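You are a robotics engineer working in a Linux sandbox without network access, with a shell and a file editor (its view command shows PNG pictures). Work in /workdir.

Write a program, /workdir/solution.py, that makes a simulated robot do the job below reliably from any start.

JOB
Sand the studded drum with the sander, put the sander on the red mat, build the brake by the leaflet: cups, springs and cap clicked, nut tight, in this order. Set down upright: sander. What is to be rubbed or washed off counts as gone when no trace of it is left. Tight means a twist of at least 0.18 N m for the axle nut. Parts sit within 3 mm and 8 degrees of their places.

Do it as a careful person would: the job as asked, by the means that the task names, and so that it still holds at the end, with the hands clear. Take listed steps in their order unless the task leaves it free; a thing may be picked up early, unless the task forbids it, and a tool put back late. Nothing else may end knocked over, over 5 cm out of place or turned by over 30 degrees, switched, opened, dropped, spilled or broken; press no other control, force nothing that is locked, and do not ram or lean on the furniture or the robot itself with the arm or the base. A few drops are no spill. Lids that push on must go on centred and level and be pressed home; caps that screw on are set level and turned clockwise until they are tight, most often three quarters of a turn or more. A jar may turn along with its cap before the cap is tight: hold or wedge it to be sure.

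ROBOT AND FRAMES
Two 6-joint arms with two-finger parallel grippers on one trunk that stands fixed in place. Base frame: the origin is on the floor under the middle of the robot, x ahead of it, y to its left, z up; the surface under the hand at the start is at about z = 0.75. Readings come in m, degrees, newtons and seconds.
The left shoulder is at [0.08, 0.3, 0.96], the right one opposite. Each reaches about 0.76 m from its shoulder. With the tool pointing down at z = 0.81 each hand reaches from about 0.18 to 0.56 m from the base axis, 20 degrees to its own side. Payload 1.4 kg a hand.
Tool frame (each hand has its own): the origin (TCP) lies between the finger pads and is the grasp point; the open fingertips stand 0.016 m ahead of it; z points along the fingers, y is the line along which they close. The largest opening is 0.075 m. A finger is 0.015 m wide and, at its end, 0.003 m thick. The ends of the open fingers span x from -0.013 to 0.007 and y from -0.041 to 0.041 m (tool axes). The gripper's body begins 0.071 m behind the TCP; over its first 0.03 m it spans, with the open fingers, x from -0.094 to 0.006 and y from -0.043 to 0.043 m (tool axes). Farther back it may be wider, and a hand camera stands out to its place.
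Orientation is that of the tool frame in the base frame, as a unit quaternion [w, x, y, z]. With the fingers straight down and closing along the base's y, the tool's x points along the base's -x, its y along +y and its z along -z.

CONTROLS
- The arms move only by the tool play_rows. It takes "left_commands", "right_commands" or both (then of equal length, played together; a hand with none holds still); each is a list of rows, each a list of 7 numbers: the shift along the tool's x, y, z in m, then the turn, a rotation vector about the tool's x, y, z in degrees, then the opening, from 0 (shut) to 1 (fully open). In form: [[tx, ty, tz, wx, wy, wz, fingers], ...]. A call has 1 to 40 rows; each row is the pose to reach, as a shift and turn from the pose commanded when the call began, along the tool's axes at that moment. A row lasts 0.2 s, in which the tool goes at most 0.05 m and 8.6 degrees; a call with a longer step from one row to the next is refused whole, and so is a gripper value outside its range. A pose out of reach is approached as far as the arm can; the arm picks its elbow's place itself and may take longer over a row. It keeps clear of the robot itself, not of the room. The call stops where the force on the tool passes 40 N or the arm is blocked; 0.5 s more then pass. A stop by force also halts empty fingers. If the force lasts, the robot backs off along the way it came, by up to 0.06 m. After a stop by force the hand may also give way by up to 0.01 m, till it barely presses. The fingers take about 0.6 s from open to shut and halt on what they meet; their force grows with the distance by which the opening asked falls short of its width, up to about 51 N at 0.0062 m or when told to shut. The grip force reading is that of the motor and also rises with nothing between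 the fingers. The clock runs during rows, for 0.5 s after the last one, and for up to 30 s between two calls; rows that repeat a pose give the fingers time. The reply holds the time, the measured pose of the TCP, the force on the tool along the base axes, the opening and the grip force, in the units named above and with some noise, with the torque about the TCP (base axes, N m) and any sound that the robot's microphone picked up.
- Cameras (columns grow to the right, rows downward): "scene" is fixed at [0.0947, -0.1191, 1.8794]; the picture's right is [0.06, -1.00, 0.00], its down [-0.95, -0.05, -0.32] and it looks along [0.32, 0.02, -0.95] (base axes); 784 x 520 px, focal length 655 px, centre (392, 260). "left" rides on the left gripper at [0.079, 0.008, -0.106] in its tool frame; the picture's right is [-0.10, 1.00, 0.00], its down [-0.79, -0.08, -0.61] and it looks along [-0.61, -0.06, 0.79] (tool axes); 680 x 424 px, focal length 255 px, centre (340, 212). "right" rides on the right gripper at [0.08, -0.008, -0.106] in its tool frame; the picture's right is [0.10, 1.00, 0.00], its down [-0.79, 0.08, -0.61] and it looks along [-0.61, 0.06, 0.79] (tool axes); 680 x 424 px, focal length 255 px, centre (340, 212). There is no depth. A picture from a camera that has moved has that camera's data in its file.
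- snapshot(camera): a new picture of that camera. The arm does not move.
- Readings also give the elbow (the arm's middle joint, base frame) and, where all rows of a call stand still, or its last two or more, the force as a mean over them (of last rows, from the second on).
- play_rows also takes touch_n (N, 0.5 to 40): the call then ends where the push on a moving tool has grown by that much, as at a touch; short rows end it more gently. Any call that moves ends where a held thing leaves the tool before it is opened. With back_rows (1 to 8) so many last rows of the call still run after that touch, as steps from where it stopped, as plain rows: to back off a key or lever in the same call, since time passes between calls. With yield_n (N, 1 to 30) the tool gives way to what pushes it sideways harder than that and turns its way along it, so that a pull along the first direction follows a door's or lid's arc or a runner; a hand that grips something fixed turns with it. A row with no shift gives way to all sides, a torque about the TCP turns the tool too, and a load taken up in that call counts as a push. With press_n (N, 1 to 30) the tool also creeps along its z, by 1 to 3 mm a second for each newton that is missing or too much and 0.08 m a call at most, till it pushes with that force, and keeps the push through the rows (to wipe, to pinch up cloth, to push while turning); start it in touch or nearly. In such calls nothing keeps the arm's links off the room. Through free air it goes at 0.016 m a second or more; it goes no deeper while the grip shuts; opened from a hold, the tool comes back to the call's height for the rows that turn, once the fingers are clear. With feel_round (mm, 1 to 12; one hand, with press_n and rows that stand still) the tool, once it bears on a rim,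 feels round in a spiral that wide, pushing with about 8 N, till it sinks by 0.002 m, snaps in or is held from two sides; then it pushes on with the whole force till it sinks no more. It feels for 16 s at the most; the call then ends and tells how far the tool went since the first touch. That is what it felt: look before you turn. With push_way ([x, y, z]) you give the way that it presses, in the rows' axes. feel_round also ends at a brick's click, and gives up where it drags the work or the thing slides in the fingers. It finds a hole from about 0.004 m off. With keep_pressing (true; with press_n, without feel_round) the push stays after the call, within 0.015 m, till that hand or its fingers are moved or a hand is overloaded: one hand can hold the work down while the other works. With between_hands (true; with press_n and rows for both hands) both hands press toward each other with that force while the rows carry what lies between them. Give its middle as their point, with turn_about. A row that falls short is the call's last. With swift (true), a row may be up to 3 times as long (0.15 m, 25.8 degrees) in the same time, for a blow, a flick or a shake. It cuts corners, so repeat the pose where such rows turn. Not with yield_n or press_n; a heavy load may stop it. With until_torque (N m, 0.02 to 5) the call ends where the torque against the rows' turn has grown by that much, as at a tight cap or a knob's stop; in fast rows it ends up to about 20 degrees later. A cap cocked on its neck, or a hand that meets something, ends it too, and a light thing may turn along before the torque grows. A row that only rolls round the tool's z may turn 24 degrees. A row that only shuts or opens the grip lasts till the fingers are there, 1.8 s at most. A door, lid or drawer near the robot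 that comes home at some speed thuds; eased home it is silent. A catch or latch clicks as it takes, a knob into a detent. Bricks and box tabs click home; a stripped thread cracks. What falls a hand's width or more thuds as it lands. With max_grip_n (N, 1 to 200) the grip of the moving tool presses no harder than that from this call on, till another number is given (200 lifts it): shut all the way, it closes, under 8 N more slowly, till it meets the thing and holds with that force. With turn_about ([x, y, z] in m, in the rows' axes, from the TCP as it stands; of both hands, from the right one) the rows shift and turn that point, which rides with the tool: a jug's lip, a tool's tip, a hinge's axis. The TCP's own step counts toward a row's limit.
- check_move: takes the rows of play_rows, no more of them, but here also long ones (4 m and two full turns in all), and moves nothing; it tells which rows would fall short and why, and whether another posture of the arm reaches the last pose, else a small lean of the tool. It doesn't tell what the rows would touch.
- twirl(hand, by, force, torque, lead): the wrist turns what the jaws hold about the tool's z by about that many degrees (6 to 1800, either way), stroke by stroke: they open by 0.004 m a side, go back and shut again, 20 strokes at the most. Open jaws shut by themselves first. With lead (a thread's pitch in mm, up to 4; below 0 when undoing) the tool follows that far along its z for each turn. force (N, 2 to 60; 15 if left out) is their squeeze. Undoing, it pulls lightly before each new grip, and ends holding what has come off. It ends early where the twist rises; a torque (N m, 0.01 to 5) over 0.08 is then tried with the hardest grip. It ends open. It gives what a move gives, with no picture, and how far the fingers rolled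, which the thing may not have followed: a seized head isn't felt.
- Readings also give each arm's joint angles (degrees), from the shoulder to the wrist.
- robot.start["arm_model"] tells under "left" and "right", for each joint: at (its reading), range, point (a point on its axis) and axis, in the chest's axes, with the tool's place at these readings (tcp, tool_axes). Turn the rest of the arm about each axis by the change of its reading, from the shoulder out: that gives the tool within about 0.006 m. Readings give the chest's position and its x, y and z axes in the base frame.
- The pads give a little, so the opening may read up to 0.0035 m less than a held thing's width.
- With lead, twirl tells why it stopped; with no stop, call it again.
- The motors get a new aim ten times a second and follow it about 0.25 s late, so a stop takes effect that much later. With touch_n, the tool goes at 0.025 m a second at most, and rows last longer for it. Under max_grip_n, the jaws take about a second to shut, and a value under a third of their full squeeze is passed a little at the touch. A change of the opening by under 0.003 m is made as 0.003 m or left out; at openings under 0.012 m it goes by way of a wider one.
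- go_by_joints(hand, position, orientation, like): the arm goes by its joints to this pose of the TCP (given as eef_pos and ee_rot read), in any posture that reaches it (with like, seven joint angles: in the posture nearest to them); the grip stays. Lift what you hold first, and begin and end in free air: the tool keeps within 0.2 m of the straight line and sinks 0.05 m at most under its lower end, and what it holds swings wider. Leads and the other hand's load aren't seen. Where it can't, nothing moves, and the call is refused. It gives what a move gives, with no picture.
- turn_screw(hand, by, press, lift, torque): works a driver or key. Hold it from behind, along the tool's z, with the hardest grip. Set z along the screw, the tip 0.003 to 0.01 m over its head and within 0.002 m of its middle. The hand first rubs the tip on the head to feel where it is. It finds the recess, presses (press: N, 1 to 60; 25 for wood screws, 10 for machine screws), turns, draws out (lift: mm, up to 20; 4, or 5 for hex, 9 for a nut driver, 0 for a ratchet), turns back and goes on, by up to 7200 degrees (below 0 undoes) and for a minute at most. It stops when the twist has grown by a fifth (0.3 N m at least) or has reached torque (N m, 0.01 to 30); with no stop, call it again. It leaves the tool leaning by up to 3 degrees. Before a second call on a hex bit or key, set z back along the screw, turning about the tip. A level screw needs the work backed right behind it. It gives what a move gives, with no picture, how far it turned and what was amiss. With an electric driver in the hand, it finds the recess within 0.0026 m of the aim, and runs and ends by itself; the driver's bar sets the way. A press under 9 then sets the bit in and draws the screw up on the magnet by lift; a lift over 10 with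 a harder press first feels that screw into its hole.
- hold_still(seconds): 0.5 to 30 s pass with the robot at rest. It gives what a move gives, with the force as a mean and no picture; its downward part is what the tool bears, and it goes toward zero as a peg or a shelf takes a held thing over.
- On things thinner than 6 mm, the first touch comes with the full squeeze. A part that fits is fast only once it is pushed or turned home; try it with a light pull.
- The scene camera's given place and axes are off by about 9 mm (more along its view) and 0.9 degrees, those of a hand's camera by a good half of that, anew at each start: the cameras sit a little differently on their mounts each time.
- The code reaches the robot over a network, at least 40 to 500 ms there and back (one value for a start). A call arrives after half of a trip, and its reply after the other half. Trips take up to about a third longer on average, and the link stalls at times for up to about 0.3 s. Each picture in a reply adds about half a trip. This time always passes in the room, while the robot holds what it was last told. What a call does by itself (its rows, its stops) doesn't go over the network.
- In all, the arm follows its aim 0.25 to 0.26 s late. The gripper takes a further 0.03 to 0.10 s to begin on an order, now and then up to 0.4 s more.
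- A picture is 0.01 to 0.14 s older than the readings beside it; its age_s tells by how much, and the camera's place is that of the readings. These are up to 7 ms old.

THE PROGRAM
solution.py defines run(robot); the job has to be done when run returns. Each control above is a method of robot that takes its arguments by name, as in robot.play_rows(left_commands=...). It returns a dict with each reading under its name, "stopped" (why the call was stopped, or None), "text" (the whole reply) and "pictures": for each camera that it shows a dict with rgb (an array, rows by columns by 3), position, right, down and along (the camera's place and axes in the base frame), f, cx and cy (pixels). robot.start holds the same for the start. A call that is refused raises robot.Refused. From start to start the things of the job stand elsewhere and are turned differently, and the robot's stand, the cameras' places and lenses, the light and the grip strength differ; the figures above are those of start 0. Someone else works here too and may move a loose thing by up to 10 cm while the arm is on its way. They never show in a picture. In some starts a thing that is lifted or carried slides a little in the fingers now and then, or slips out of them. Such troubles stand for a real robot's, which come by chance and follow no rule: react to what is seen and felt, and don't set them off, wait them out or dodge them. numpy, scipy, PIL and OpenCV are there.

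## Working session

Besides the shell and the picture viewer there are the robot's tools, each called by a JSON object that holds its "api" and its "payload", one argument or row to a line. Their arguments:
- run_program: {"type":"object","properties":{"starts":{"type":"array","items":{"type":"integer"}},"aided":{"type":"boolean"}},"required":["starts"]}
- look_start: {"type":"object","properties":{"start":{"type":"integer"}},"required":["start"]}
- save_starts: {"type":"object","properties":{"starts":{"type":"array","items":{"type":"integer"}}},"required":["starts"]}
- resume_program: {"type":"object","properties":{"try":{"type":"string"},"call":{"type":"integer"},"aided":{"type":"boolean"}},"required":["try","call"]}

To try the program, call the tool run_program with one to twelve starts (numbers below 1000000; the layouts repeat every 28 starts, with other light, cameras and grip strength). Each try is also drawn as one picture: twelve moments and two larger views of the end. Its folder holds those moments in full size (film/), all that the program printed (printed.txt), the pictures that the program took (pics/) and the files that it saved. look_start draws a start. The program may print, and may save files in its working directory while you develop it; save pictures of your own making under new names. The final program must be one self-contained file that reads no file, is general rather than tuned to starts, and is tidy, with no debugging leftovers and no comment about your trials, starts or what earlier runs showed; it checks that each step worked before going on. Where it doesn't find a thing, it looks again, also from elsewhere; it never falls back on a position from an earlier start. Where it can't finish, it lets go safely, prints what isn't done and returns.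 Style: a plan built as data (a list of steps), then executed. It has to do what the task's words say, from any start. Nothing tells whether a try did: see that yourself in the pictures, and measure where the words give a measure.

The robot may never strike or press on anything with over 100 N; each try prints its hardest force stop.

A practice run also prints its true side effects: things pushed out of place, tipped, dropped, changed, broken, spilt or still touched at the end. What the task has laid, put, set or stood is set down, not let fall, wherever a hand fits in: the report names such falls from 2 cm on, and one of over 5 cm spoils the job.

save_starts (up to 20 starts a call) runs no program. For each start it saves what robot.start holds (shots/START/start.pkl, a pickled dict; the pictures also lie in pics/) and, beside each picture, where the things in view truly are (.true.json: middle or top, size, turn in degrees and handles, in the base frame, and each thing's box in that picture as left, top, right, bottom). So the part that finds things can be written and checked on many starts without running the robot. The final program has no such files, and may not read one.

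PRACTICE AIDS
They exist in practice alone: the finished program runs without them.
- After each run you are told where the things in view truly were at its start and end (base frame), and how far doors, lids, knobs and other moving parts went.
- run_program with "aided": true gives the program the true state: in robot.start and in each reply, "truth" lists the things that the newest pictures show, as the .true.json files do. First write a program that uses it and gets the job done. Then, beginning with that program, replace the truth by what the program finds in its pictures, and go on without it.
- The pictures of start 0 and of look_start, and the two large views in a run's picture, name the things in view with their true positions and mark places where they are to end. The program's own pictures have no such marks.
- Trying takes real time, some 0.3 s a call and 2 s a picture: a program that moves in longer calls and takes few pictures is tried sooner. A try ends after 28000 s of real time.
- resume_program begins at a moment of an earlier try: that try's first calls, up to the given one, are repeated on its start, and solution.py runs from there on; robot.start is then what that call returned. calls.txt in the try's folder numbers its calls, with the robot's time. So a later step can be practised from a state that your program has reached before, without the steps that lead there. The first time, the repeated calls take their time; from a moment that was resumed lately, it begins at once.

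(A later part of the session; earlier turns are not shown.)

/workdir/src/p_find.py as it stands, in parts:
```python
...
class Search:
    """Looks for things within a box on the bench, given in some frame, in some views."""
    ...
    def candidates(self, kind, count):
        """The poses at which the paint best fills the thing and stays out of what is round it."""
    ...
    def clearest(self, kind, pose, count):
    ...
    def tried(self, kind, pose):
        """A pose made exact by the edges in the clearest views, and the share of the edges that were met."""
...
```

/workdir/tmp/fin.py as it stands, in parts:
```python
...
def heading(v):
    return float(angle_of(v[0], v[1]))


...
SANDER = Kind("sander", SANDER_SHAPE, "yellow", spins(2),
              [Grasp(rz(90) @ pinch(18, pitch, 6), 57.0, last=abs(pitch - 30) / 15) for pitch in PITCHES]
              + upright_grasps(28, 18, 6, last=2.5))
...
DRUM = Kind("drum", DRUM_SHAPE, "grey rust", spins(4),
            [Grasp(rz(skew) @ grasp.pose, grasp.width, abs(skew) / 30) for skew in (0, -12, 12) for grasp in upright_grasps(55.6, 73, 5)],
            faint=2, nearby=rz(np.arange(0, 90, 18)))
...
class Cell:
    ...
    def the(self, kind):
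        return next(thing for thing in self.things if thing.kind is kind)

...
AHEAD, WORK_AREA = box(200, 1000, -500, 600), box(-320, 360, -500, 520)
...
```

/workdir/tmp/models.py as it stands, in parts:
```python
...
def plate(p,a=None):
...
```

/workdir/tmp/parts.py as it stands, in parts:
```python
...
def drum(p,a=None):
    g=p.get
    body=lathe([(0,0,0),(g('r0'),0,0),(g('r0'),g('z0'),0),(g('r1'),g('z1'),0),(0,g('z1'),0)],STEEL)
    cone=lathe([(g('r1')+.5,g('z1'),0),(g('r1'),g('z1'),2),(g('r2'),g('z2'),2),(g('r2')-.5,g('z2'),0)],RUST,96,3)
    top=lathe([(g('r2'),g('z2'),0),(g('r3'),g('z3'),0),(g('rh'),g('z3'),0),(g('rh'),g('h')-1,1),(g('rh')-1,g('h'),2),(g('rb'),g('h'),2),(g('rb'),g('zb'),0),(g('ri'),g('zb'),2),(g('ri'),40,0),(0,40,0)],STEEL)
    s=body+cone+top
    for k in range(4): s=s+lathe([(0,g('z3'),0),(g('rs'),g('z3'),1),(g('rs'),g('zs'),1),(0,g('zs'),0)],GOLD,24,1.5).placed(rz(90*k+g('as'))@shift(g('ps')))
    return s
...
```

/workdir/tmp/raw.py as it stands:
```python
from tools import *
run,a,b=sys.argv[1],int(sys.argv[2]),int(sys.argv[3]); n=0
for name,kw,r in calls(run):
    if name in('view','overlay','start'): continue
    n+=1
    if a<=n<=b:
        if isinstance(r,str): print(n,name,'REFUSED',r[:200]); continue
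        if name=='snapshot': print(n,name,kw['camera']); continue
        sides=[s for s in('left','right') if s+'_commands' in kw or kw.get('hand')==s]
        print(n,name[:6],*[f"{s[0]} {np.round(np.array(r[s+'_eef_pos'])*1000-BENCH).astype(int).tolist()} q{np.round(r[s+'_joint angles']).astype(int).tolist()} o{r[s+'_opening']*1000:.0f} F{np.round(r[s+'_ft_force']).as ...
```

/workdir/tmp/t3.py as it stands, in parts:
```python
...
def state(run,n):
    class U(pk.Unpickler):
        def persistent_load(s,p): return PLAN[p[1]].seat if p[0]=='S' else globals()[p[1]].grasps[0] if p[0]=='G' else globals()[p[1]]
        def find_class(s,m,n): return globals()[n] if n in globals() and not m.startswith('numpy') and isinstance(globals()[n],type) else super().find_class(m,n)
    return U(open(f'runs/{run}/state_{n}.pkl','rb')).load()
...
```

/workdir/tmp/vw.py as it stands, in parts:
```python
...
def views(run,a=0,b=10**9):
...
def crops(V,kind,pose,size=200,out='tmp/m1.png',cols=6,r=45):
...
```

```bash
cd /workdir; python tmp/ov.py 067_start42 92,97,102,107,112,114 "cols=3,size=420"; grep "   T" runs/067_start42/log.txt | awk '{match($0,/^\[[0-9]+\]/); n=substr($0,2,RLENGTH-2)+0} n>=81 && n<=114' | cut -c1-150; python tmp/raw.py 067_start42 92 97 | cut -c1-200; cat tmp/ov.py | head -30
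```

```text
[81]    T ('studde', [547, -264, 48], -1.0, 0)
[83]    T ('studde', [547, -264, 48], -1.0, 0)
[85]    T ('studde', [547, -264, 48], -1.0, 0)
[87]    T ('sander', [634, -252, 95], -74.0, 11) ('studde', [547, -264, 48], -1.0, 0)
[92]    T ('sander', [576, -159, 80], -62.0, 23) ('studde', [547, -264, 48], -1.0, 0)
[97]    T ('sander', [513, -185, 92], -79.0, 41) ('studde', [547, -264, 48], -1.0, 0)
[102]    T ('sander', [449, -227, 80], -55.0, 35) ('studde', [577, -272, 48], -2.0, 0)
[107]    T ('sander', [452, -326, 80], -96.0, 22) ('studde', [577, -272, 48], -2.0, 0)
[112]    T ('sander', [503, -373, 81], -162.0, 25) ('studde', [577, -272, 48], -2.0, 0)
[112]    T ('sander', [503, -373, 81], -162.0, 25) ('studde', [577, -272, 48], -2.0, 0)
[112]    T ('sander', [503, -373, 81], -162.0, 25) ('studde', [577, -272, 48], -2.0, 0)
[114]    T ('studde', [577, -272, 48], -2.0, 0)
[114]    T ('studde', [577, -272, 48], -2.0, 0)
92 snapshot right
93 play_r r [610, -217, 91] q[16, 54, 0, 62, 36, 107, -26] o57 F[6, 2, 6]  
94 play_r r [552, -164, 74] q[23, 48, 0, 76, 32, 110, -20] o57 F[1, 3, 6]  
95 play_r r [587, -158, 101] q[22, 53, 0, 61, 40, 108, -20] o57 F[-5, -2, -2]  
96 play_r r [512, -177, 107] q[30, 40, 0, 91, 25, 134, -9] o57 F[4, 1, 0]  
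97 snapshot right
import sys
from tools import *
def ov(run,ns=None,cols=4,size=300,which=-1,margin=25,out='tmp/m1.png',dots=True):
    C=calls(run); ims=[]; last=None
    for name,kw,r in C:
        if name=='snapshot': last=r
        if name=='overlay' and (ns is None or kw['n'] in ns):
            im=unpack(last['pictures'][kw['side']])['rgb'][...,::-1]; px=kw['px']
            k=[i for i,n in enumerate(kw['names']) if n!='plate' and len(px[i])] or [0]
            a=px[k[0]] if len(px[k[0]]) else np.array([[340,212.]]); a=a.clip(0,[680,424]); c=(a.min(0)+a.max(0))/2; r=np.ptp(a,axis=0).max()/2+margin; z=size/(2*r)
            M=np.array([[-1/z,0,c[0]+r],[0,-1/z,c[1]+r]]); o=cv2.warpAffine(im.copy(),M,(size,size),flags=cv2.INTER_CUBIC|cv2.WARP_INVERSE_MAP)
            o=(255*(o/255.)**.8).astype(np.uint8)
            for i,p in enumerate(px if dots else []):
                for q in p: cv2.circle(o,tuple(((c+r-q)*z*16).round().astype(int).tolist()),9,[(0,255,0),(255,0,255),(255,255,0),(0,200,255)][i%4],-1,cv2.LINE_AA,4)
            cv2.putText(o,str(kw['n'])+('' if kw['good'] else ' BAD'),(3,14),0,.5,(0,255,255),1); ims.append(o)
    mont(ims,out,min(cols,len(ims)))
if __name__=='__main__':
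    run=sys.argv[1] if sys.argv[1]!='-' else sorted(os.listdir('runs'))[-1]
    ov(run,[int(x) for x in sys.argv[2].split(',')] if len(sys.argv)>2 else None,**eval('dict('+(sys.argv[3] if len(sys.argv)>3 else '')+')'))
```

View /workdir/tmp/m1.png

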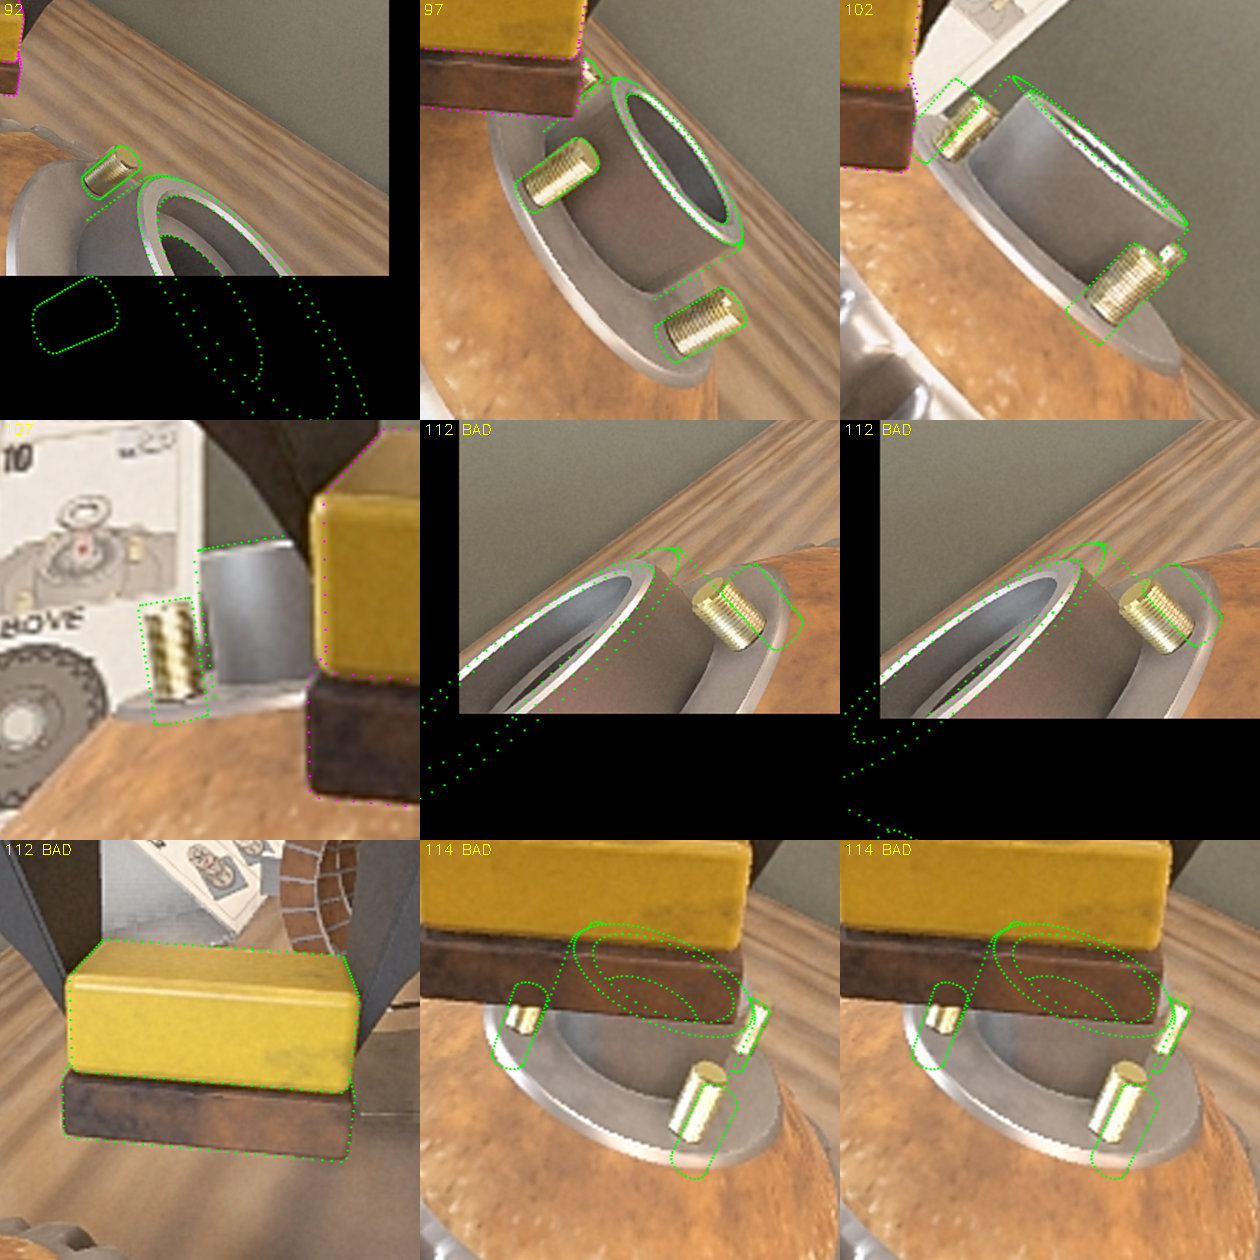

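```bash
cd /workdir; cat tmp/vw.py | head -40; cat src/i_kinds.py | sed -n 28,144p; sed -n 45,66p src/f_parts.py; grep -h "seek.*drum" runs/067*/log.txt | cut -c1-120
```

```text
from tools import *
from types import SimpleNamespace as NS
exec(open('tmp/harness.py').read().split('def truth_pose')[1].split('def save_state')[0].join(['def truth_pose','']))
LOG=lambda *a:None
def views(run,a=0,b=10**9):
    V=[];last=None;n=0;T=[]
    for name,kw,r in calls(run):
        if name not in('view','overlay','start'): n+=1
        if name=='snapshot': last=r; side=kw['camera']
        if n>b: break
        if n>=a and isinstance(r,dict) and r.get('truth') and name=='snapshot': T+=r['truth']
        if name=='view' and n>=a:
            v=View(Picture(unpack(last['pictures'][side])),kw['eye'],kw['hiders'],kw['doubt']); v.n=n; v.side=side; V.append(v)
    out=[]
    for t in T[::-1]:
        K,P=truth_pose(t)
        if t['name']=='brake leaflet': K=LEAFLET; P=P@rz(90)
        if K and not any(k is K and np.linalg.norm(p[:2,3]-P[:2,3])<8 for k,p in out): out.append((K,P))
    return V,out
def plate_of(tr): return next(p for k,p in tr if k is WASHER)@rz(90)@shift(180,35,-12)
def crops(V,kind,pose,size=200,out='tmp/m1.png',cols=6,r=45):
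    ims=[]
    for v in V:
        c=apply(inv(v.eye)@pose,kind.middle)
        if not v.picture.shows(c[None])[0]: continue
        p=v.picture.project(c); R=r*v.picture.focal/c[2]; z=size/(2*R)
        o=cv2.warpAffine(v.picture.rgb[...,::-1].copy(),np.array([[1/z,0,p[0]-R],[0,1/z,p[1]-R]]),(size,size),flags=cv2.INTER_CUBIC|cv2.WARP_INVERSE_MAP)
        cv2.putText(o,f'{v.n}{v.side[0]} {R:.0f}',(3,14),0,.5,(0,255,255),1); ims.append(o)
    mont(ims[:18],out,min(cols,len(ims)))
PITCHES = (0, 10, 20, 28, 35, 42, 48, 54, 61, 66)
ALL_PITCHES = (-42, -30, -15, *PITCHES)   # what lies close to the robot is taken with the fingers pointing back


def upright_grasps(width, floor, depth=11.0, cost=0.0, **costs):
    return [Grasp(pinch(floor, pitch, depth), width, cost + (pitch < 0), **costs) for pitch in ALL_PITCHES]


def spins(count):
    return rz(np.arange(count) * 360 / count)


# Paints: the mix of the logarithms of red, green and blue that is about 1 higher on a thing than on the bench.
PAINTS = {"olive": (-10.8, 24.7, -14.8), "white": (0.5, 0.6, 0.9), "grey": (-3.0, 0, 3.0), "shiny": (-0.9, 0.5, 1.9), "black": (-1.7, -0.3, 1.1),
          "dark": (-0.9, -0.4, 0.1), "red": (1.9, -3.8, 1.9), "yellow": (-2.2, 4.4, -2.2), "brass": (-5.5, 11, -5.5),
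          "tan": (2.5, 1.5, 0), "rust": (3.0, 0, -2.0), "copper": (4.5, -14, 9.5)}


@dataclass(eq=False)
class Kind:
    name: str
    shape: Shape
    paint: str
    turns: np.ndarray   # under which it looks the same
    grasps: list = ()
    spare: float = 12.0  # how much wider than itself the jaws come down on it
    weight: float = 0.0
    touches: list = ()   # of the fingertips, to press it home
    tugs: list = ()      # pinches that are good only to draw it along
    lies: list = (np.eye(4),)   # the poses in which it rests
    faint: int = 1              # how hard it is to tell by its paint
    nearby: list = (np.eye(4),)   # the steps from a place that its paint shows, at which its edges are tried
    waist: float = np.inf       # beyond this, along its x, it is dark

    def points(self):
        size = np.ptp(self.shape.faces)
        return cloud(self.shape.faces, 1.6 if size < 150 else 2.2 if size < 300 else 8)

    def middle(self):
        return (self.points.min(0) + self.points.max(0)) / 2


def shoe_grasps(face):
    """Across the rim and lining; face: -1 for the shoe that lies turned over."""
    return [Grasp(rz(face * angle) @ shift(y=-69.8 * face) @ rz(way) @ pinch(3.6, pitch), 6.0, abs(angle) / 80 + (pitch < 0))
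            for angle in (-26, -13, 13, 26) for way in (0, 180) for pitch in ALL_PITCHES[:-2]]


def spring_grasps():
    """The coil has six flats; a grip on two of them cannot roll."""
    rolls = {30: 0.0, 90: 0.0, 150: 0.0, 120: 1.5, 50: 1.0, 72: 1.0, 108: 1.0, 15: 1.5, 0: 1.5}
    return [Grasp(shift(x) @ rx(roll) @ pinch(floor, pitch, 13), 9.6, abs(x) / 60 + (3 + floor) / 3 + rolls[abs(roll)],
                  0.0 if abs(roll) == 30 else np.inf)
            for roll in {sign * roll for roll in rolls for sign in (1, -1)}
            for x, floor in ((0, -3), (0, -1.5), (-12, -3), (-12, -1.5), (-20, -3), (-20, -1.5), (-25, -3), (0, 0))
            for pitch in PITCHES[1:-2]]


SPRING_TUGS = [Grasp(shift(x) @ rx(roll) @ rz(skew) @ pinch(-4, pitch, 14), width + abs(skew) * slope, abs(skew) / 60 + abs(x) / 30)
               for x, width, slope in ((0, 22, 0.5), (-14, 22, 0.5), (-32, 20, 0.3), (-39, 20, 0.15))
               for roll in (72, -72, 120, -120, 180) for skew in range(-70, 71, 10) for pitch in (20, 35, 42, 46, 50)]
CYLINDER_TUGS = [Grasp(shift(-15, 0, 16) @ rx(tilt) @ rz(skew) @ ry(180 - pitch) @ shift(z=-13), 16 + abs(skew) / 4,
                       abs(tilt) / 60 + abs(skew) / 30)
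                 for tilt in range(-60, 61, 10) for skew in (0, -10, 10, -20, 20) for pitch in range(6, 87, 8)]


PLATE = Kind("plate", PLATE_SHAPE, "olive", spins(1))
LEAFLET = Kind("leaflet", LEAFLET_SHAPE, "white", spins(1), nearby=[shift(x, y) for x in (-25, 0, 25, 50) for y in (-25, 0, 25)])
RACK = Kind("rack", RACK_SHAPE, "tan", spins(2))
STAND = Kind("stand", STAND_SHAPE, "tan", spins(2))
MAT = Kind("red mat", MAT_SHAPE, "red", spins(2))
SANDER = Kind("sander", SANDER_SHAPE, "yellow", spins(2),
              [Grasp(rz(90) @ pinch(18, pitch, 6), 57.0, last=abs(pitch - 30) / 15) for pitch in PITCHES]
              + upright_grasps(28, 18, 6, last=2.5))
CYLINDER = Kind("wheel cylinder", CYLINDER_SHAPE, "copper", spins(2),
                [Grasp(shift(x, 0, 16) @ rx(tilt) @ pinch(-4 if tilt else -7, pitch, 9), 21.7,
                       abs(tilt) / 60 + abs(x) / 6 + (pitch < 0), 0.0 if abs(tilt) < 30 and not x else np.inf)
                 for x in (0, -12) for tilt in (0, -12, 12, -22, 22, -35, 35) for pitch in ALL_PITCHES], tugs=CYLINDER_TUGS, waist=13.2, faint=2)
RIGHT_SHOE = Kind("right shoe", SHOE_SHAPE, "black", spins(1), shoe_grasps(1), lies=[shift(z=14)])
LEFT_SHOE = Kind("left shoe", SHOE_SHAPE.placed(rx(180)), "black", spins(1), shoe_grasps(-1), lies=[shift(z=14)])
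SHOES = (RIGHT_SHOE, LEFT_SHOE)
CUP = Kind("cup", CUP_SHAPE, "brass", spins(24),
           [grasp for floor in (2.5, 5) for grasp in upright_grasps(17, floor, cost=floor / 10)]
           + upright_grasps(17, 8, 13, cost=1.0, last=2.0, above=5.5),
           touches=[touch(12, pitch) for pitch in PITCHES[1:]])
SPRING = Kind("spring", SPRING_SHAPE, "red", spins(2), spring_grasps(), 7.0, lies=[shift(z=5.2) @ rx(72), shift(z=16.2)], tugs=SPRING_TUGS,
              touches=[replace(straddle, pose=rx(roll) @ rz(skew) @ straddle.pose, cost=straddle.cost + abs(skew) / 30 + abs(roll) / 15)
                       for skew in (0, -15, 15, -30, 30) for roll in (0, -8, 8) for pitch in PITCHES[1:]
                       for straddle in [touch(3.5, pitch, 6.0 / np.cos(np.radians(skew)))]])
BEARING = Kind("bearing", BEARING_SHAPE, "grey", spins(24), upright_grasps(42, 2.5) + upright_grasps(42, 7, 13, cost=0.5, above=7.0),
               touches=[touch(12, pitch, 29) for pitch in PITCHES])
SPACER = Kind("spacer", SPACER_SHAPE, "dark", spins(24), upright_grasps(26.7, 20, 6))
DRUM = Kind("drum", DRUM_SHAPE, "grey rust", spins(4), 
            [Grasp(rz(skew) @ grasp.pose, grasp.width, abs(skew) / 30) for skew in (0, -12, 12) for grasp in upright_grasps(55.6, 73, 5)],
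            faint=2, nearby=rz(np.arange(0, 90, 18)))
WASHER = Kind("washer", WASHER_SHAPE, "grey shiny", spins(24), 
              upright_grasps(32, -1.5, 13, above=4.0) + upright_grasps(32, 0, 13, cost=0.5, above=2.5), 8.0,
              lies=[np.eye(4), shift(z=12)])
NUT = Kind("nut", NUT_SHAPE, "brass", spins(6), upright_grasps(21.8, 2.5))
CAP = Kind("cap", CAP_SHAPE, "grey shiny", spins(24), upright_grasps(49.7, 10, 8), touches=[touch(30, pitch) for pitch in PITCHES[1:]],
           tugs=[Grasp(shift(x) @ pinch(floor, pitch, 14), 50, abs(x) / 8) for x in (0, -4, -8) for floor in (12, 16, 19) for pitch in range(50, 61, 2)])



def tipped(kind, roll, width, floor, turns=1):
    """The kind of a thing that has fallen over about its x; it is taken along that axis."""
    shape = kind.shape.placed(rx(roll))
    grasps = [replace(grasp, pose=rz(way) @ grasp.pose) for way in (90, -90) for grasp in upright_grasps(width, floor)]
    points = shape.faces.reshape(-1, 3)
    shape = shape.placed(shift(0, -(points[:, 1].min() + points[:, 1].max()) / 2, -points[:, 2].min()))
    return Kind(kind.name, shape, kind.paint, spins(turns), grasps, waist=kind.waist, faint=kind.faint)


TIPPED = (tipped(CUP, 90, 17, 2.5, 2), tipped(NUT, 90, 25, 4, 2), tipped(SPACER, 90, 26.7, 6, 2), tipped(CYLINDER, 94.5, 37.9, 4),
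          tipped(SANDER, 93, 60, 8), tipped(SANDER, 180, 60, 10, 2))
SPACER_SHAPE = lathe([(10.3, 0, 0), (13.35, 0, 1), (13.35, 44, 2), (10.3, 44, 3), (10.3, 0, 0)], BLACK)
WASHER_SHAPE = lathe([(7.4, 0, 0), (16, 0, 0), (16, 3, 3), (7.4, 3, 3), (7.4, 0, 0)], STEEL)
NUT_SHAPE = prism(ring(12.6, 6), 0, 12, BRASS, [ring(7.2, 24)], (1, 3), 1.5)
CAP_SHAPE = lathe([(0, 0, 0), (29.5, 0, 0), (29.5, 7.3, 3), (24.85, 7.3, 0), (24.85, 25.4, 3), (20.5, 30, 1), (0, 30, 0)], STEEL)

CONE = np.array([(74.85, 45.1), (48.5, 66.8)])
STUD, STUD_WIDTH, STUD_ANGLES = 38.05, 9.2, (45, 135, 225, 315)
DRUM_SHAPE = joined(
    unmatched(lathe([(0, 0, 0), (94, 0, 0), (94, 12, 0), (89, 44, 0), (*CONE[0], 0), (*CONE[1], 0), (0, 60, 0)], STEEL)),
    lathe([(*CONE[1], 0), (47.5, 66, 0), (27.8, 66, 0), (27.8, 95, 1), (26.8, 96, 2), (21.15, 96, 2), (21.15, 85.1, 0),
           (14.7, 85.1, 2), (14.7, 60, 0), (0, 60, 0)], STEEL),
    *(pin(STUD_WIDTH / 2, 66, 87.4, 0.3, GOLD).placed(rz(angle) @ shift(STUD)) for angle in STUD_ANGLES))

SANDER_SHAPE = (prism(box(-30, 30, -16, 16), 0, 15.1, BLACK, marks=(1, 1))
                + prism(box(-28.5, 28.5, -14, 14), 15.1, 36, YELLOW, marks=(2, 1)))
MAT_SHAPE = prism(box(-48, 48, -36, 36), 0, 5, RED, marks=(1, 1), spacing=3)

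RACK_SHAPE = joined(prism(box(-45, 45, -16, 16), 0, 10.7, CREAM),
                    *(prism(box(x - 2, x + 2, -16, 16), 10.7, 14, CREAM, marks=(0, 2)) for x in (-38, -22, 22, 38)))
STAND_SHAPE = lathe([(0, 0, 0), (30, 0, 0), (30, 3, 0), (11, 3, 0), (11, 12, 0), (0, 12, 0)], CREAM)
LEAFLET_SHAPE = (prism([(-96, 0), (-94, 0), (55, 265), (53, 265)], -210, 210, WHITE, marks=(1, 1), spacing=6)
                 + unmatched(prism([(-90, 0), (96, 0), (45, 170)], -205, 205, WHITE))).placed(rx(90))
[62] seek 0 drum 1.69 [  10.4 -253.8    0. ] [(0.43, 0.63), (0.43, 0.61), (0.43, 0.39)]
[71] seek 0 drum 1.76 [ -54.6 -396.     0. ] [(0.41, 0.67), (0.41, 0.67), (0.41, 0.67)]
[63] seek 0 drum 1.74 [  26.6 -348.2   -0. ] [(0.46, 0.64), (0.46, 0.53), (0.46, 0.46)]
[65] seek 0 drum 1.67 [   0.5 -354.2   -0. ] [(0.46, 0.61), (0.46, 0.59), (0.46, 0.48)]
[63] seek 0 drum 1.76 [  34.7 -272.2   -0. ] [(0.46, 0.65), (0.46, 0.64), (0.46, 0.64)]
[63] seek 0 drum 1.78 [  10.6 -250.9    0. ] [(0.44, 0.67), (0.44, 0.66), (0.44, 0.45)]
[63] seek 0 drum 1.78 [   2.  -387.8   -0. ] [(0.47, 0.66), (0.47, 0.65), (0.47, 0.65)]
[63] seek 0 drum 1.78 [   6.4 -293.     0. ] [(0.45, 0.66), (0.45, 0.66), (0.45, 0.4)]
```

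```bash
cd /workdir; cat src/e_belief.py src/c_fit.py
```

```text
# ---------------------------------------------------------------------------------------------
# Belief: one Gaussian over the arms' errors and the things' poses, sharpened by every picture.
# A frame is a function of the unknowns; it gives a pose and that pose's motion for each unknown.
# ---------------------------------------------------------------------------------------------


class Belief:
    def __init__(self):
        self.mean, self.cov, self.blocks = np.zeros(0), np.zeros((0, 0)), {}

    def reset(self, key, sigma, mean=0.0):
        """Forgets a block of unknowns, or makes a new one."""
        if key not in self.blocks:
            self.blocks[key] = slice(len(self.mean), len(self.mean) + len(sigma))
            self.mean, self.cov = np.pad(self.mean, (0, len(sigma))), np.pad(self.cov, (0, len(sigma)))
        self.fade(key, np.zeros(len(sigma)), sigma)
        self.mean[self.blocks[key]] = mean

    def fade(self, key, kept, sigma):
        """Keeps a share of each unknown of a block and adds fresh doubt."""
        block = self.blocks[key]
        self.mean[block] *= kept
        self.cov[block] *= np.reshape(kept, (-1, 1))
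        self.cov[:, block] *= kept
        self.cov[block, block] += np.diag(np.square(sigma))

    def stepped(self, x, key, pose, pivot, outer=None):
        """The frame at a pose within an outer one, moved by a block's step along and about a pivot's axes."""
        block = self.blocks[key]
        parent, motion = outer(x) if outer else (np.eye(4), np.zeros((6, len(x))))
        motion[:, block] += adjoint(parent @ pivot @ shift(*x[block][:3]))
        return parent @ pivot @ step_pose(x[block]) @ inv(pivot) @ pose, motion

    def slid(self, picture, camera, sight, reach):
        """The unknowns, changed so that a sight lies where its whole outline fits best, within a reach in pixels."""
        (pose,), chain = self.relative(self.mean, camera, [sight])
        outline = Outline(picture, sight.shape, pose)
        slopes = outline.slopes(pose) @ chain
        offsets = outline.across @ outline.slide(reach)[0]
        return self.mean + self.cov @ np.linalg.solve(slopes.T @ slopes @ self.cov + 30 * np.eye(len(self.mean)), slopes.T @ offsets)

    def fit(self, picture, camera, sights, hiders=NO_FACES, reach=0, spreads=SPREADS):
        """The belief as it would be after laying the sights on the picture."""
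        x = self.slid(picture, camera, sights[0], reach) if reach else self.mean.copy()
        size = 7 * len(sights)
        doubt = np.diag(np.concatenate([sight.doubt for sight in sights]) ** 2)
        extra = np.zeros(size)
        for spread in spreads:
            poses, chain = self.relative(x, camera, sights)
            faces = [apply(pose, sight.shape.faces) for sight, pose in zip(sights, poses)]
            fixed = apply(inv(camera(self.mean)[0]), hiders)
            outlines = [Outline(picture, sight.shape, pose, np.concatenate([fixed] + faces[:k] + faces[k + 1:]))
                        .search(2 * spread + 1) for k, (sight, pose) in enumerate(zip(sights, poses))]
            prior = chain @ self.cov @ chain.T + doubt
            origin = chain @ (x - self.mean)
            all_slopes = [outline.slopes(pose) for outline, pose in zip(outlines, poses)]
            for _ in range(4):
                steps = chain @ (x - self.mean) + extra
                weight, pull, scores = np.zeros((size, size)), np.zeros(size), []
                for k, (outline, slopes) in enumerate(zip(outlines, all_slopes)):
                    block = slice(7 * k, 7 * k + 7)
                    gaps = slopes @ (steps - origin)[block]
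                    targets, weights = outline.targets(gaps, spread)
                    scores.append(weights.sum() / max(len(gaps), 1))
                    weights = weights / (1 + spread) ** 2 * 2
                    weight[block, block] = slopes.T @ (slopes * weights[:, None])
                    pull[block] = slopes.T @ (weights * (targets - gaps))
                gain = np.linalg.inv(np.eye(size) + weight @ prior)
                drive = gain @ (pull + weight @ steps)
                x, extra = self.mean + self.cov @ chain.T @ drive, doubt @ drive
        linked = self.cov @ chain.T
        cov = self.cov - linked @ gain @ weight @ linked.T
        return Fit(x, (cov + cov.T) / 2, scores, [len(outline.index) for outline in outlines],
                   float(np.sqrt(drive @ prior @ drive)))

    @staticmethod
    def relative(x, camera, sights):
        eye, eye_motion = camera(x)
        poses, chain = [], np.zeros((len(sights), 7, len(x)))
        for k, sight in enumerate(sights):
            pose, motion = sight.frame(x)
            poses.append(inv(eye) @ pose)
            chain[k, :6] = adjoint(inv(pose)) @ (motion - eye_motion)
        return poses, chain.reshape(-1, len(x))

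    def accept(self, fit):
        self.mean, self.cov = fit.mean, fit.cov


@dataclass
class Fit:
    mean: np.ndarray
    cov: np.ndarray
    scores: list      # for each sight, the share of its edge samples that met an edge
    counts: list      # for each sight, the number of its edge samples in view
    surprise: float   # how far the unknowns moved, in standard deviations


@dataclass
class Sight:
    """A shape that rides on a frame."""
    shape: Shape
    frame: object

    @property
    def doubt(self):
        """The error of the model itself, as a step and as a swell of the outline in pixels."""
        reach = np.ptp(self.shape.points, axis=0).max() / 2
        return np.r_[[0.12] * 3, [np.degrees(0.12 / reach)] * 3, 0.25]


class Thing:
    """A thing of some kind; it stands on the bench or rides on a holder (a hand or another thing)."""

    def __init__(self, belief, kind, pose, sigma):
        self.belief, self.kind = belief, kind
        self.put(pose, sigma)

    def put(self, pose, sigma, holder=None, pivot=None):
        """Starts afresh from a pose within the holder, with doubts along and about a pivot's axes."""
        self.base, self.holder = pose, holder
        self.pivot = shift(*apply(pose, self.kind.middle)) if pivot is None else pivot
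        self.belief.reset(self, sigma)

    def loosen(self, sigma):
        self.belief.fade(self, np.ones(6), sigma)

    def frame(self, x):
        return self.belief.stepped(x, self, self.base, self.pivot, self.holder and self.holder.frame)

    @property
    def pose(self):
        return self.frame(self.belief.mean)[0]

    @property
    def sight(self):
        return Sight(self.kind.shape, self.frame)



# ---------------------------------------------------------------------------------------------
# Pictures, and the matching of shapes to the edges in them.
# ---------------------------------------------------------------------------------------------

NO_FACES = np.zeros((0, 3, 3))
SPREADS = (5, 3, 2, 1.3, 0.9, 0.7)   # pixels within which edges are sought, round by round


class Picture:
    """A picture with its lens; `told` is the camera's pose as the robot gives it."""

    def __init__(self, data):
        self.rgb = np.ascontiguousarray(data["rgb"])
        self.smooth = cv2.GaussianBlur(self.rgb.astype(np.float32), (0, 0), 0.6)
        self.focal, self.centre = data["f"], np.array([data["cx"] - 0.5, data["cy"] - 0.5])
        self.size = np.array(self.rgb.shape[1::-1])
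        self.told = np.eye(4)
        self.told[:3, :3] = Rotation.from_matrix(np.c_[data["right"], data["down"], data["along"]]).as_matrix()
        self.told[:3, 3] = np.array(data["position"]) * 1000 - BENCH
        self.blind = np.zeros(self.rgb.shape[:2], np.uint8)

    def project(self, points):
        """Pixels of points that are given in the camera's frame."""
        return points[..., :2] / np.maximum(points[..., 2:], 1.0) * self.focal + self.centre

    def rays(self, pixels):
        flat = (np.asarray(pixels, float) - self.centre) / self.focal
        return np.concatenate([flat, np.ones_like(flat[..., :1])], -1)

    def open_at(self, pixels, margin=3):
        inside = (pixels > margin).all(-1) & (pixels < self.size - 1 - margin).all(-1)
        column, row = np.moveaxis(np.clip(np.round(pixels), 0, self.size - 1).astype(int), -1, 0)
        return inside & (self.blind[row, column] == 0)

    def shows(self, points):
        return (points[..., 2] > 20) & self.open_at(self.project(points))

    def sample(self, pixels, image=None):
        grid = np.asarray(pixels, np.float32)
        return cv2.remap(self.smooth if image is None else image, grid[..., 0], grid[..., 1],
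                         cv2.INTER_LINEAR, borderMode=cv2.BORDER_REPLICATE)


def hidden(points, faces, slack=2.0):
    """Which points lie behind one of the triangles; all in the camera's frame."""
    out = np.zeros(len(points), bool)
    if not len(points):
        return out
    spots = points[:, :2] / np.maximum(points[:, 2:], 1)
    corners = (faces[..., :2] / np.maximum(faces[..., 2:], 1)).transpose(1, 0, 2)
    faces = faces[((np.minimum.reduce(corners) < spots.max(0)) & (np.maximum.reduce(corners) > spots.min(0))).all(1)]
    normal = np.cross(faces[:, 1] - faces[:, 0], faces[:, 2] - faces[:, 0])
    offset = np.einsum("ij,ij->i", normal, faces[:, 0])
    front = offset < -1e-6
    faces, normal, offset = faces[front], normal[front], offset[front]
    rays = unit(points).astype(np.float32)
    walls = unit(np.cross(faces, np.roll(faces, -1, 1))).astype(np.float32)
    i, j = np.nonzero((rays @ walls[:, 0].T <= 1e-7) & (rays @ walls[:, 1].T <= 1e-7) & (rays @ walls[:, 2].T <= 1e-7))
    depth = offset[j] / np.minimum(np.einsum("ij,ij->i", rays[i], normal[j]), -1e-9)
    out[i[depth < np.linalg.norm(points[i], axis=1) - slack]] = True
    return out


class Outline:
    """The edge samples of a shape that a picture shows. pose: the shape in the camera's frame."""

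    def __init__(self, picture, shape, pose, others=NO_FACES):
        index = shape.edges(inv(pose)[:3, 3])
        index = index[picture.shows(apply(pose, shape.points[index]))]
        index = index[~hidden(apply(pose, shape.points[index]), apply(pose, shape.faces), 2.5)]
        points = apply(pose, shape.points[index])
        pixels = picture.project(points)
        along = picture.project(points + 0.1 * shape.tangents[index] @ pose[:3, :3].T) - pixels
        keep = np.linalg.norm(along, axis=1) * points[:, 2] > 0.02 * picture.focal
        along = unit(along)
        across = along[:, ::-1] * [1, -1]
        beside = picture.rays(pixels + np.multiply.outer([-1.5, 1.5], across)) * points[:, 2:]
        keep &= ~hidden(beside.reshape(-1, 3), others).reshape(2, -1).any(0)
        self.picture, self.index = picture, index[keep]
        self.points, self.pixels = shape.points[self.index], pixels[keep]
        self.along, self.across = along[keep], across[keep]
        rays, normals = picture.rays(self.pixels), shape.normals[self.index]
        bright = shape.marks[self.index] == 3
        self.crease = (np.einsum("nkj,nj->nk", normals, rays @ pose[:3, :3]) < 0).all(1) & ~bright
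        away = normals.sum(1) * np.where(bright[:, None], [1, 1, 0], 1) @ pose[:3, :3].T
        plane = np.cross(rays, np.c_[self.along, np.zeros(len(rays))])
        outward = np.sign(np.einsum("ij,ij->i", plane, away) * np.einsum("ij,ij->i", plane[:, :2], self.across))
        cues = shape.cues[self.index]
        self.cues = np.where(bright[:, None], PALE + cues / 2, cues) * outward[:, None]
        self.swell = outward * ~self.crease

    def contrast(self, change):
        """How much each change of colour across a sample looks like that sample's edge."""
        signed = np.maximum(np.einsum("nsc,nc->ns", change, self.cues), 0)
        plain = np.abs(change.mean(2))
        tint = np.linalg.norm(change - change.mean(2, keepdims=True), axis=2)
        return np.where(self.crease[:, None], 0.35 * plain + 0.7 * tint, signed + 0.1 * plain)

    def search(self, reach):
        """Finds the picture's edges within reach across each sample."""
        steps = np.arange(-reach - 1.0, reach + 1.01, 0.5)
        self.offsets = self.strengths = np.zeros((0, 1))
        if len(self.index):
            line = self.pixels[:, None] + steps[:, None] * self.across[:, None]
            profile = sum(self.picture.sample(line + k * self.along[:, None]) for k in (-1.2, 0, 1.2)) / 3
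            slope = self.contrast((profile[:, :-2] - profile[:, 2:]) * 120 / (profile.mean((1, 2), keepdims=True) + 20))
            before, peak, after = slope[:, :-2], slope[:, 1:-1], slope[:, 2:]
            crest = (peak > before) & (peak >= after) & (peak > 2)
            self.offsets = steps[2:-2] + 0.25 * (before - after) / np.minimum(before - 2 * peak + after, -1e-6) * crest
            self.strengths = crest * peak / (peak + 8) * 2 * peak / (slope.max(1, keepdims=True) + peak + 1e-6)
        return self

    def gaps(self, pose, points=None):
        moved = self.picture.project(apply(pose, self.points if points is None else points))
        return np.einsum("ij,ij->i", moved - self.pixels, self.across)

    def targets(self, gaps, spread):
        """For each sample the offset that it is drawn to, and how much it counts."""
        belief = self.strengths * np.exp(-0.5 * ((self.offsets - gaps[:, None]) / spread) ** 2)
        total = belief.sum(1)
        return (belief * self.offsets).sum(1) / (total + 1e-12), total / (total + 0.15)

    def slopes(self, pose):
        """The change of each gap with a small step of the shape in its own frame, and with blur."""
        seen = apply(pose, self.points)
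        pull = np.c_[self.across, -np.einsum("ij,ij->i", self.across, seen[:, :2]) / seen[:, 2]]
        pull = pull * self.picture.focal / seen[:, 2:] @ pose[:3, :3]
        return np.c_[pull, np.radians(np.cross(self.points, pull)), self.swell]

    def slide(self, reach, stride=2.0):
        """The shift in pixels at which the whole outline fits best, and how well."""
        if not len(self.index):
            return np.zeros(2), 0.0
        steps = np.arange(-reach, reach + 0.1, stride)
        shifts = np.stack(np.meshgrid(steps, steps), -1).reshape(-1, 2)
        image = cv2.GaussianBlur(self.picture.smooth, (0, 0), stride * 0.5)
        at = self.pixels[:, None] + shifts
        inner, outer = (self.picture.sample(at + k * stride * self.across[:, None], image) for k in (-1, 1))
        slope = self.contrast((inner - outer) * 120 / ((inner + outer).mean(2, keepdims=True) / 2 + 20))
        scores = np.where(self.picture.open_at(at), slope / (slope + 15), 0.15).mean(0)
        return shifts[scores.argmax()], float(scores.max())
```

```bash
cd /workdir; cat > tmp/t6.py <<'E'
from t3 import *
cell=state('067_start42',69); drum=cell.the(DRUM); others=[t for t in cell.things if t.kind not in(DRUM,SANDER)]
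print(drum.pose[:3,3],heading(drum.pose[:3,0]),cell.plate.pose[:3,3])
for a,b in((115,122),(115,126),(115,151)):
    V,tr=views('067_start42',a,b); S=Search(cell.plate.pose,WORK_AREA,V,others)
    print([(v.n,v.side) for v in S.views],[p[:3,3] for k,p in tr if k is DRUM])
    for paint,pose in S.candidates(DRUM,3):
        print(f'{paint:.2f}',pose[:3,3],[v.n for v in S.clearest(DRUM,pose,3)],[(round(float(e),2),p[:2,3].round().tolist(),round(heading(p[:3,0]))) for e,p in (S.tried(DRUM,pose@n) for n in DRUM.nearby)])
T=[p for k,p in tr if k is DRUM][0]
crops(V,DRUM,T,size=250,r=110,cols=5)
E
OMP_NUM_THREADS=1 PYTHONPATH=$PYTHONPATH python tmp/t6.py 2>&1 | cut -c1-330
```

```text
[ 551.07 -264.43    0.05] -1.3508561383124615 [547.55 123.3    0.07]
[(118, 'right'), (120, 'right'), (122, 'scene')] [array([ 577., -272.,    0.])]
0.32 [ 577.13 -268.58    0.07] [118, 120, 122] [(0.34, [575.0, -285.0], 0), (0.24, [573.0, -285.0], 2), (0.23, [573.0, -263.0], 35), (0.23, [574.0, -268.0], 65), (0.19, [578.0, -272.0], 80)]
0.26 [807.72 581.35   0.07] [122] [(0.1, [804.0, 573.0], -1), (0.11, [805.0, 573.0], 28), (0.11, [804.0, 573.0], 35), (0.11, [803.0, 574.0], 37), (0.09, [804.0, 573.0], 73)]
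0.24 [297.9  534.3    0.07] [122] [(0.04, [300.0, 524.0], 0), (0.04, [298.0, 525.0], 18), (0.05, [300.0, 524.0], 36), (0.04, [298.0, 525.0], 54), (0.04, [298.0, 525.0], 72)]
[(118, 'right'), (120, 'right'), (122, 'scene'), (124, 'right'), (126, 'scene')] [array([ 577., -272.,    0.])]
0.30 [ 577.13 -268.58    0.07] [118, 124, 120] [(0.16, [571.0, -286.0], 0), (0.16, [570.0, -285.0], 7), (0.14, [578.0, -267.0], 33), (0.15, [574.0, -266.0], 62), (0.16, [577.0, -277.0], 76)]
0.29 [804.72 581.34   0.07] [126, 122] [(0.1, [801.0, 570.0], 0), (0.11, [801.0, 570.0], 28), (0.11, [800.0, 570.0], 36), (0.11, [800.0, 570.0], 37), (0.09, [801.0, 570.0], 71)]
0.23 [741.72 581.09   0.07] [126, 122] [(0.1, [733.0, 574.0], -2), (0.1, [733.0, 575.0], 18), (0.1, [733.0, 574.0], 24), (0.09, [733.0, 575.0], 33), (0.1, [733.0, 573.0], 79)]
[(118, 'right'), (120, 'right'), (122, 'scene'), (124, 'right'), (126, 'scene'), (128, 'left'), (130, 'left'), (132, 'left'), (134, 'left'), (136, 'left'), (138, 'left'), (141, 'right'), (143, 'right'), (145, 'right'), (147, 'scene'), (149, 'right'), (151, 'scene')] [array([ 577., -272.,    0.])]
0.29 [807.72 581.35   0.07] [132, 130, 147] [(0.1, [807.0, 572.0], 19), (0.11, [810.0, 575.0], 21), (0.1, [811.0, 577.0], 49), (0.1, [811.0, 577.0], 61), (0.11, [794.0, 562.0], 78)]
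0.26 [ 577.13 -268.58    0.07] [141, 118, 149] [(0.16, [567.0, -277.0], -9), (0.17, [577.0, -283.0], 6), (0.16, [576.0, -266.0], 34), (0.16, [575.0, -270.0], 63), (0.16, [577.0, -276.0], 76)]
0.21 [867.72 581.59   0.07] [132, 130, 147] [(0.12, [871.0, 576.0], -1), (0.13, [897.0, 599.0], 33), (0.11, [872.0, 597.0], 52), (0.11, [871.0, 597.0], 52), (0.11, [856.0, 582.0], 70)]
```

View /workdir/tmp/m1.png

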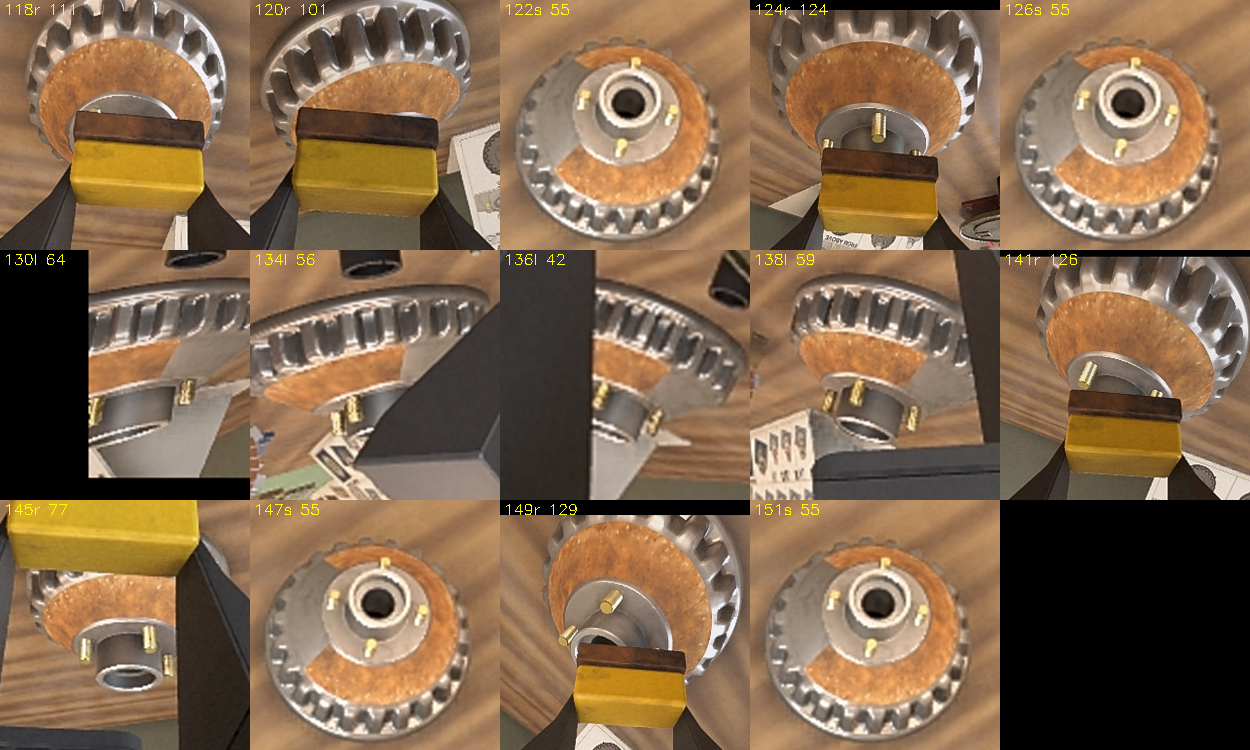

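```bash
cd /workdir; grep -h "^\[[0-9]*\] look" runs/067*/log.txt | grep -v BAD | awk '{s=$NF; sub("s","",s); k=(NF==6||(NF==7&&$4!~/:/))?"single":"multi"; if($4~/plate/&&NF==6)k="plate"; h[k" "int(s)]++} END{for(x in h)print x,h[x]}' | sort | tr '\n' ';'; echo; grep "FAILED\|END" runs/067_start35/log.txt | cut -c1-170; grep "saved" runs/067_start35/log.txt | tr '\n' ' '
```

```text
multi 0 1;multi 1 79;multi 2 231;multi 3 120;multi 4 46;multi 5 19;multi 6 6;multi 7 3;multi 8 1;plate 0 100;plate 1 170;plate 2 98;plate 3 13;plate 4 2;single 0 80;single 1 400;single 2 235;single 3 89;single 4 16;single 5 5;single 6 1;single 7 1;
[414] FAILED click the far spring in the spring does not go home fit:2896 press_home:2891
[472] FAILED click the far spring in the spring does not go home fit:2896 press_home:2891
[536] FAILED click the far spring in the spring does not go home fit:2896 press_home:2891
[660] FAILED slide the inner bearing down the spindle the bearing is not where it should be fit:2895 insert:2858 fetch:1720 take:1668 grip:1644
[701] FAILED slide the inner bearing down the spindle the bearing does not go in fit:2895 insert:2860 run:1880 enter:1849
[807] FAILED slide the spacer down the spindle the spacer sat askew fit:2896 check_seat:2851
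[812] FAILED slide the spacer down the spindle the spacer is not where it should be fit:2895 insert:2858 fetch:1720 take:1668 grip:1641 close_on:1624 look:1619
[828] FAILED slide the spacer down the spindle the spacer is out of reach stand_up:1741 fetch:1718 tug:1652 best_hold:1513
[871] FAILED slide the spacer down the spindle the spacer is nowhere to be seen find_again:2704
[871] END failed 11 the spacer is nowhere to be seen
[99] saved before 1 99 [160] saved before 2 160 [170] saved before 3 170 [202] saved before 4 202 [229] saved before 5 229 [254] saved before 6 254 [299] saved before 7 299 [334] saved before 8 334 [582] saved before 9 582 [643] saved before 10 643 [766] saved before 11 766 
```

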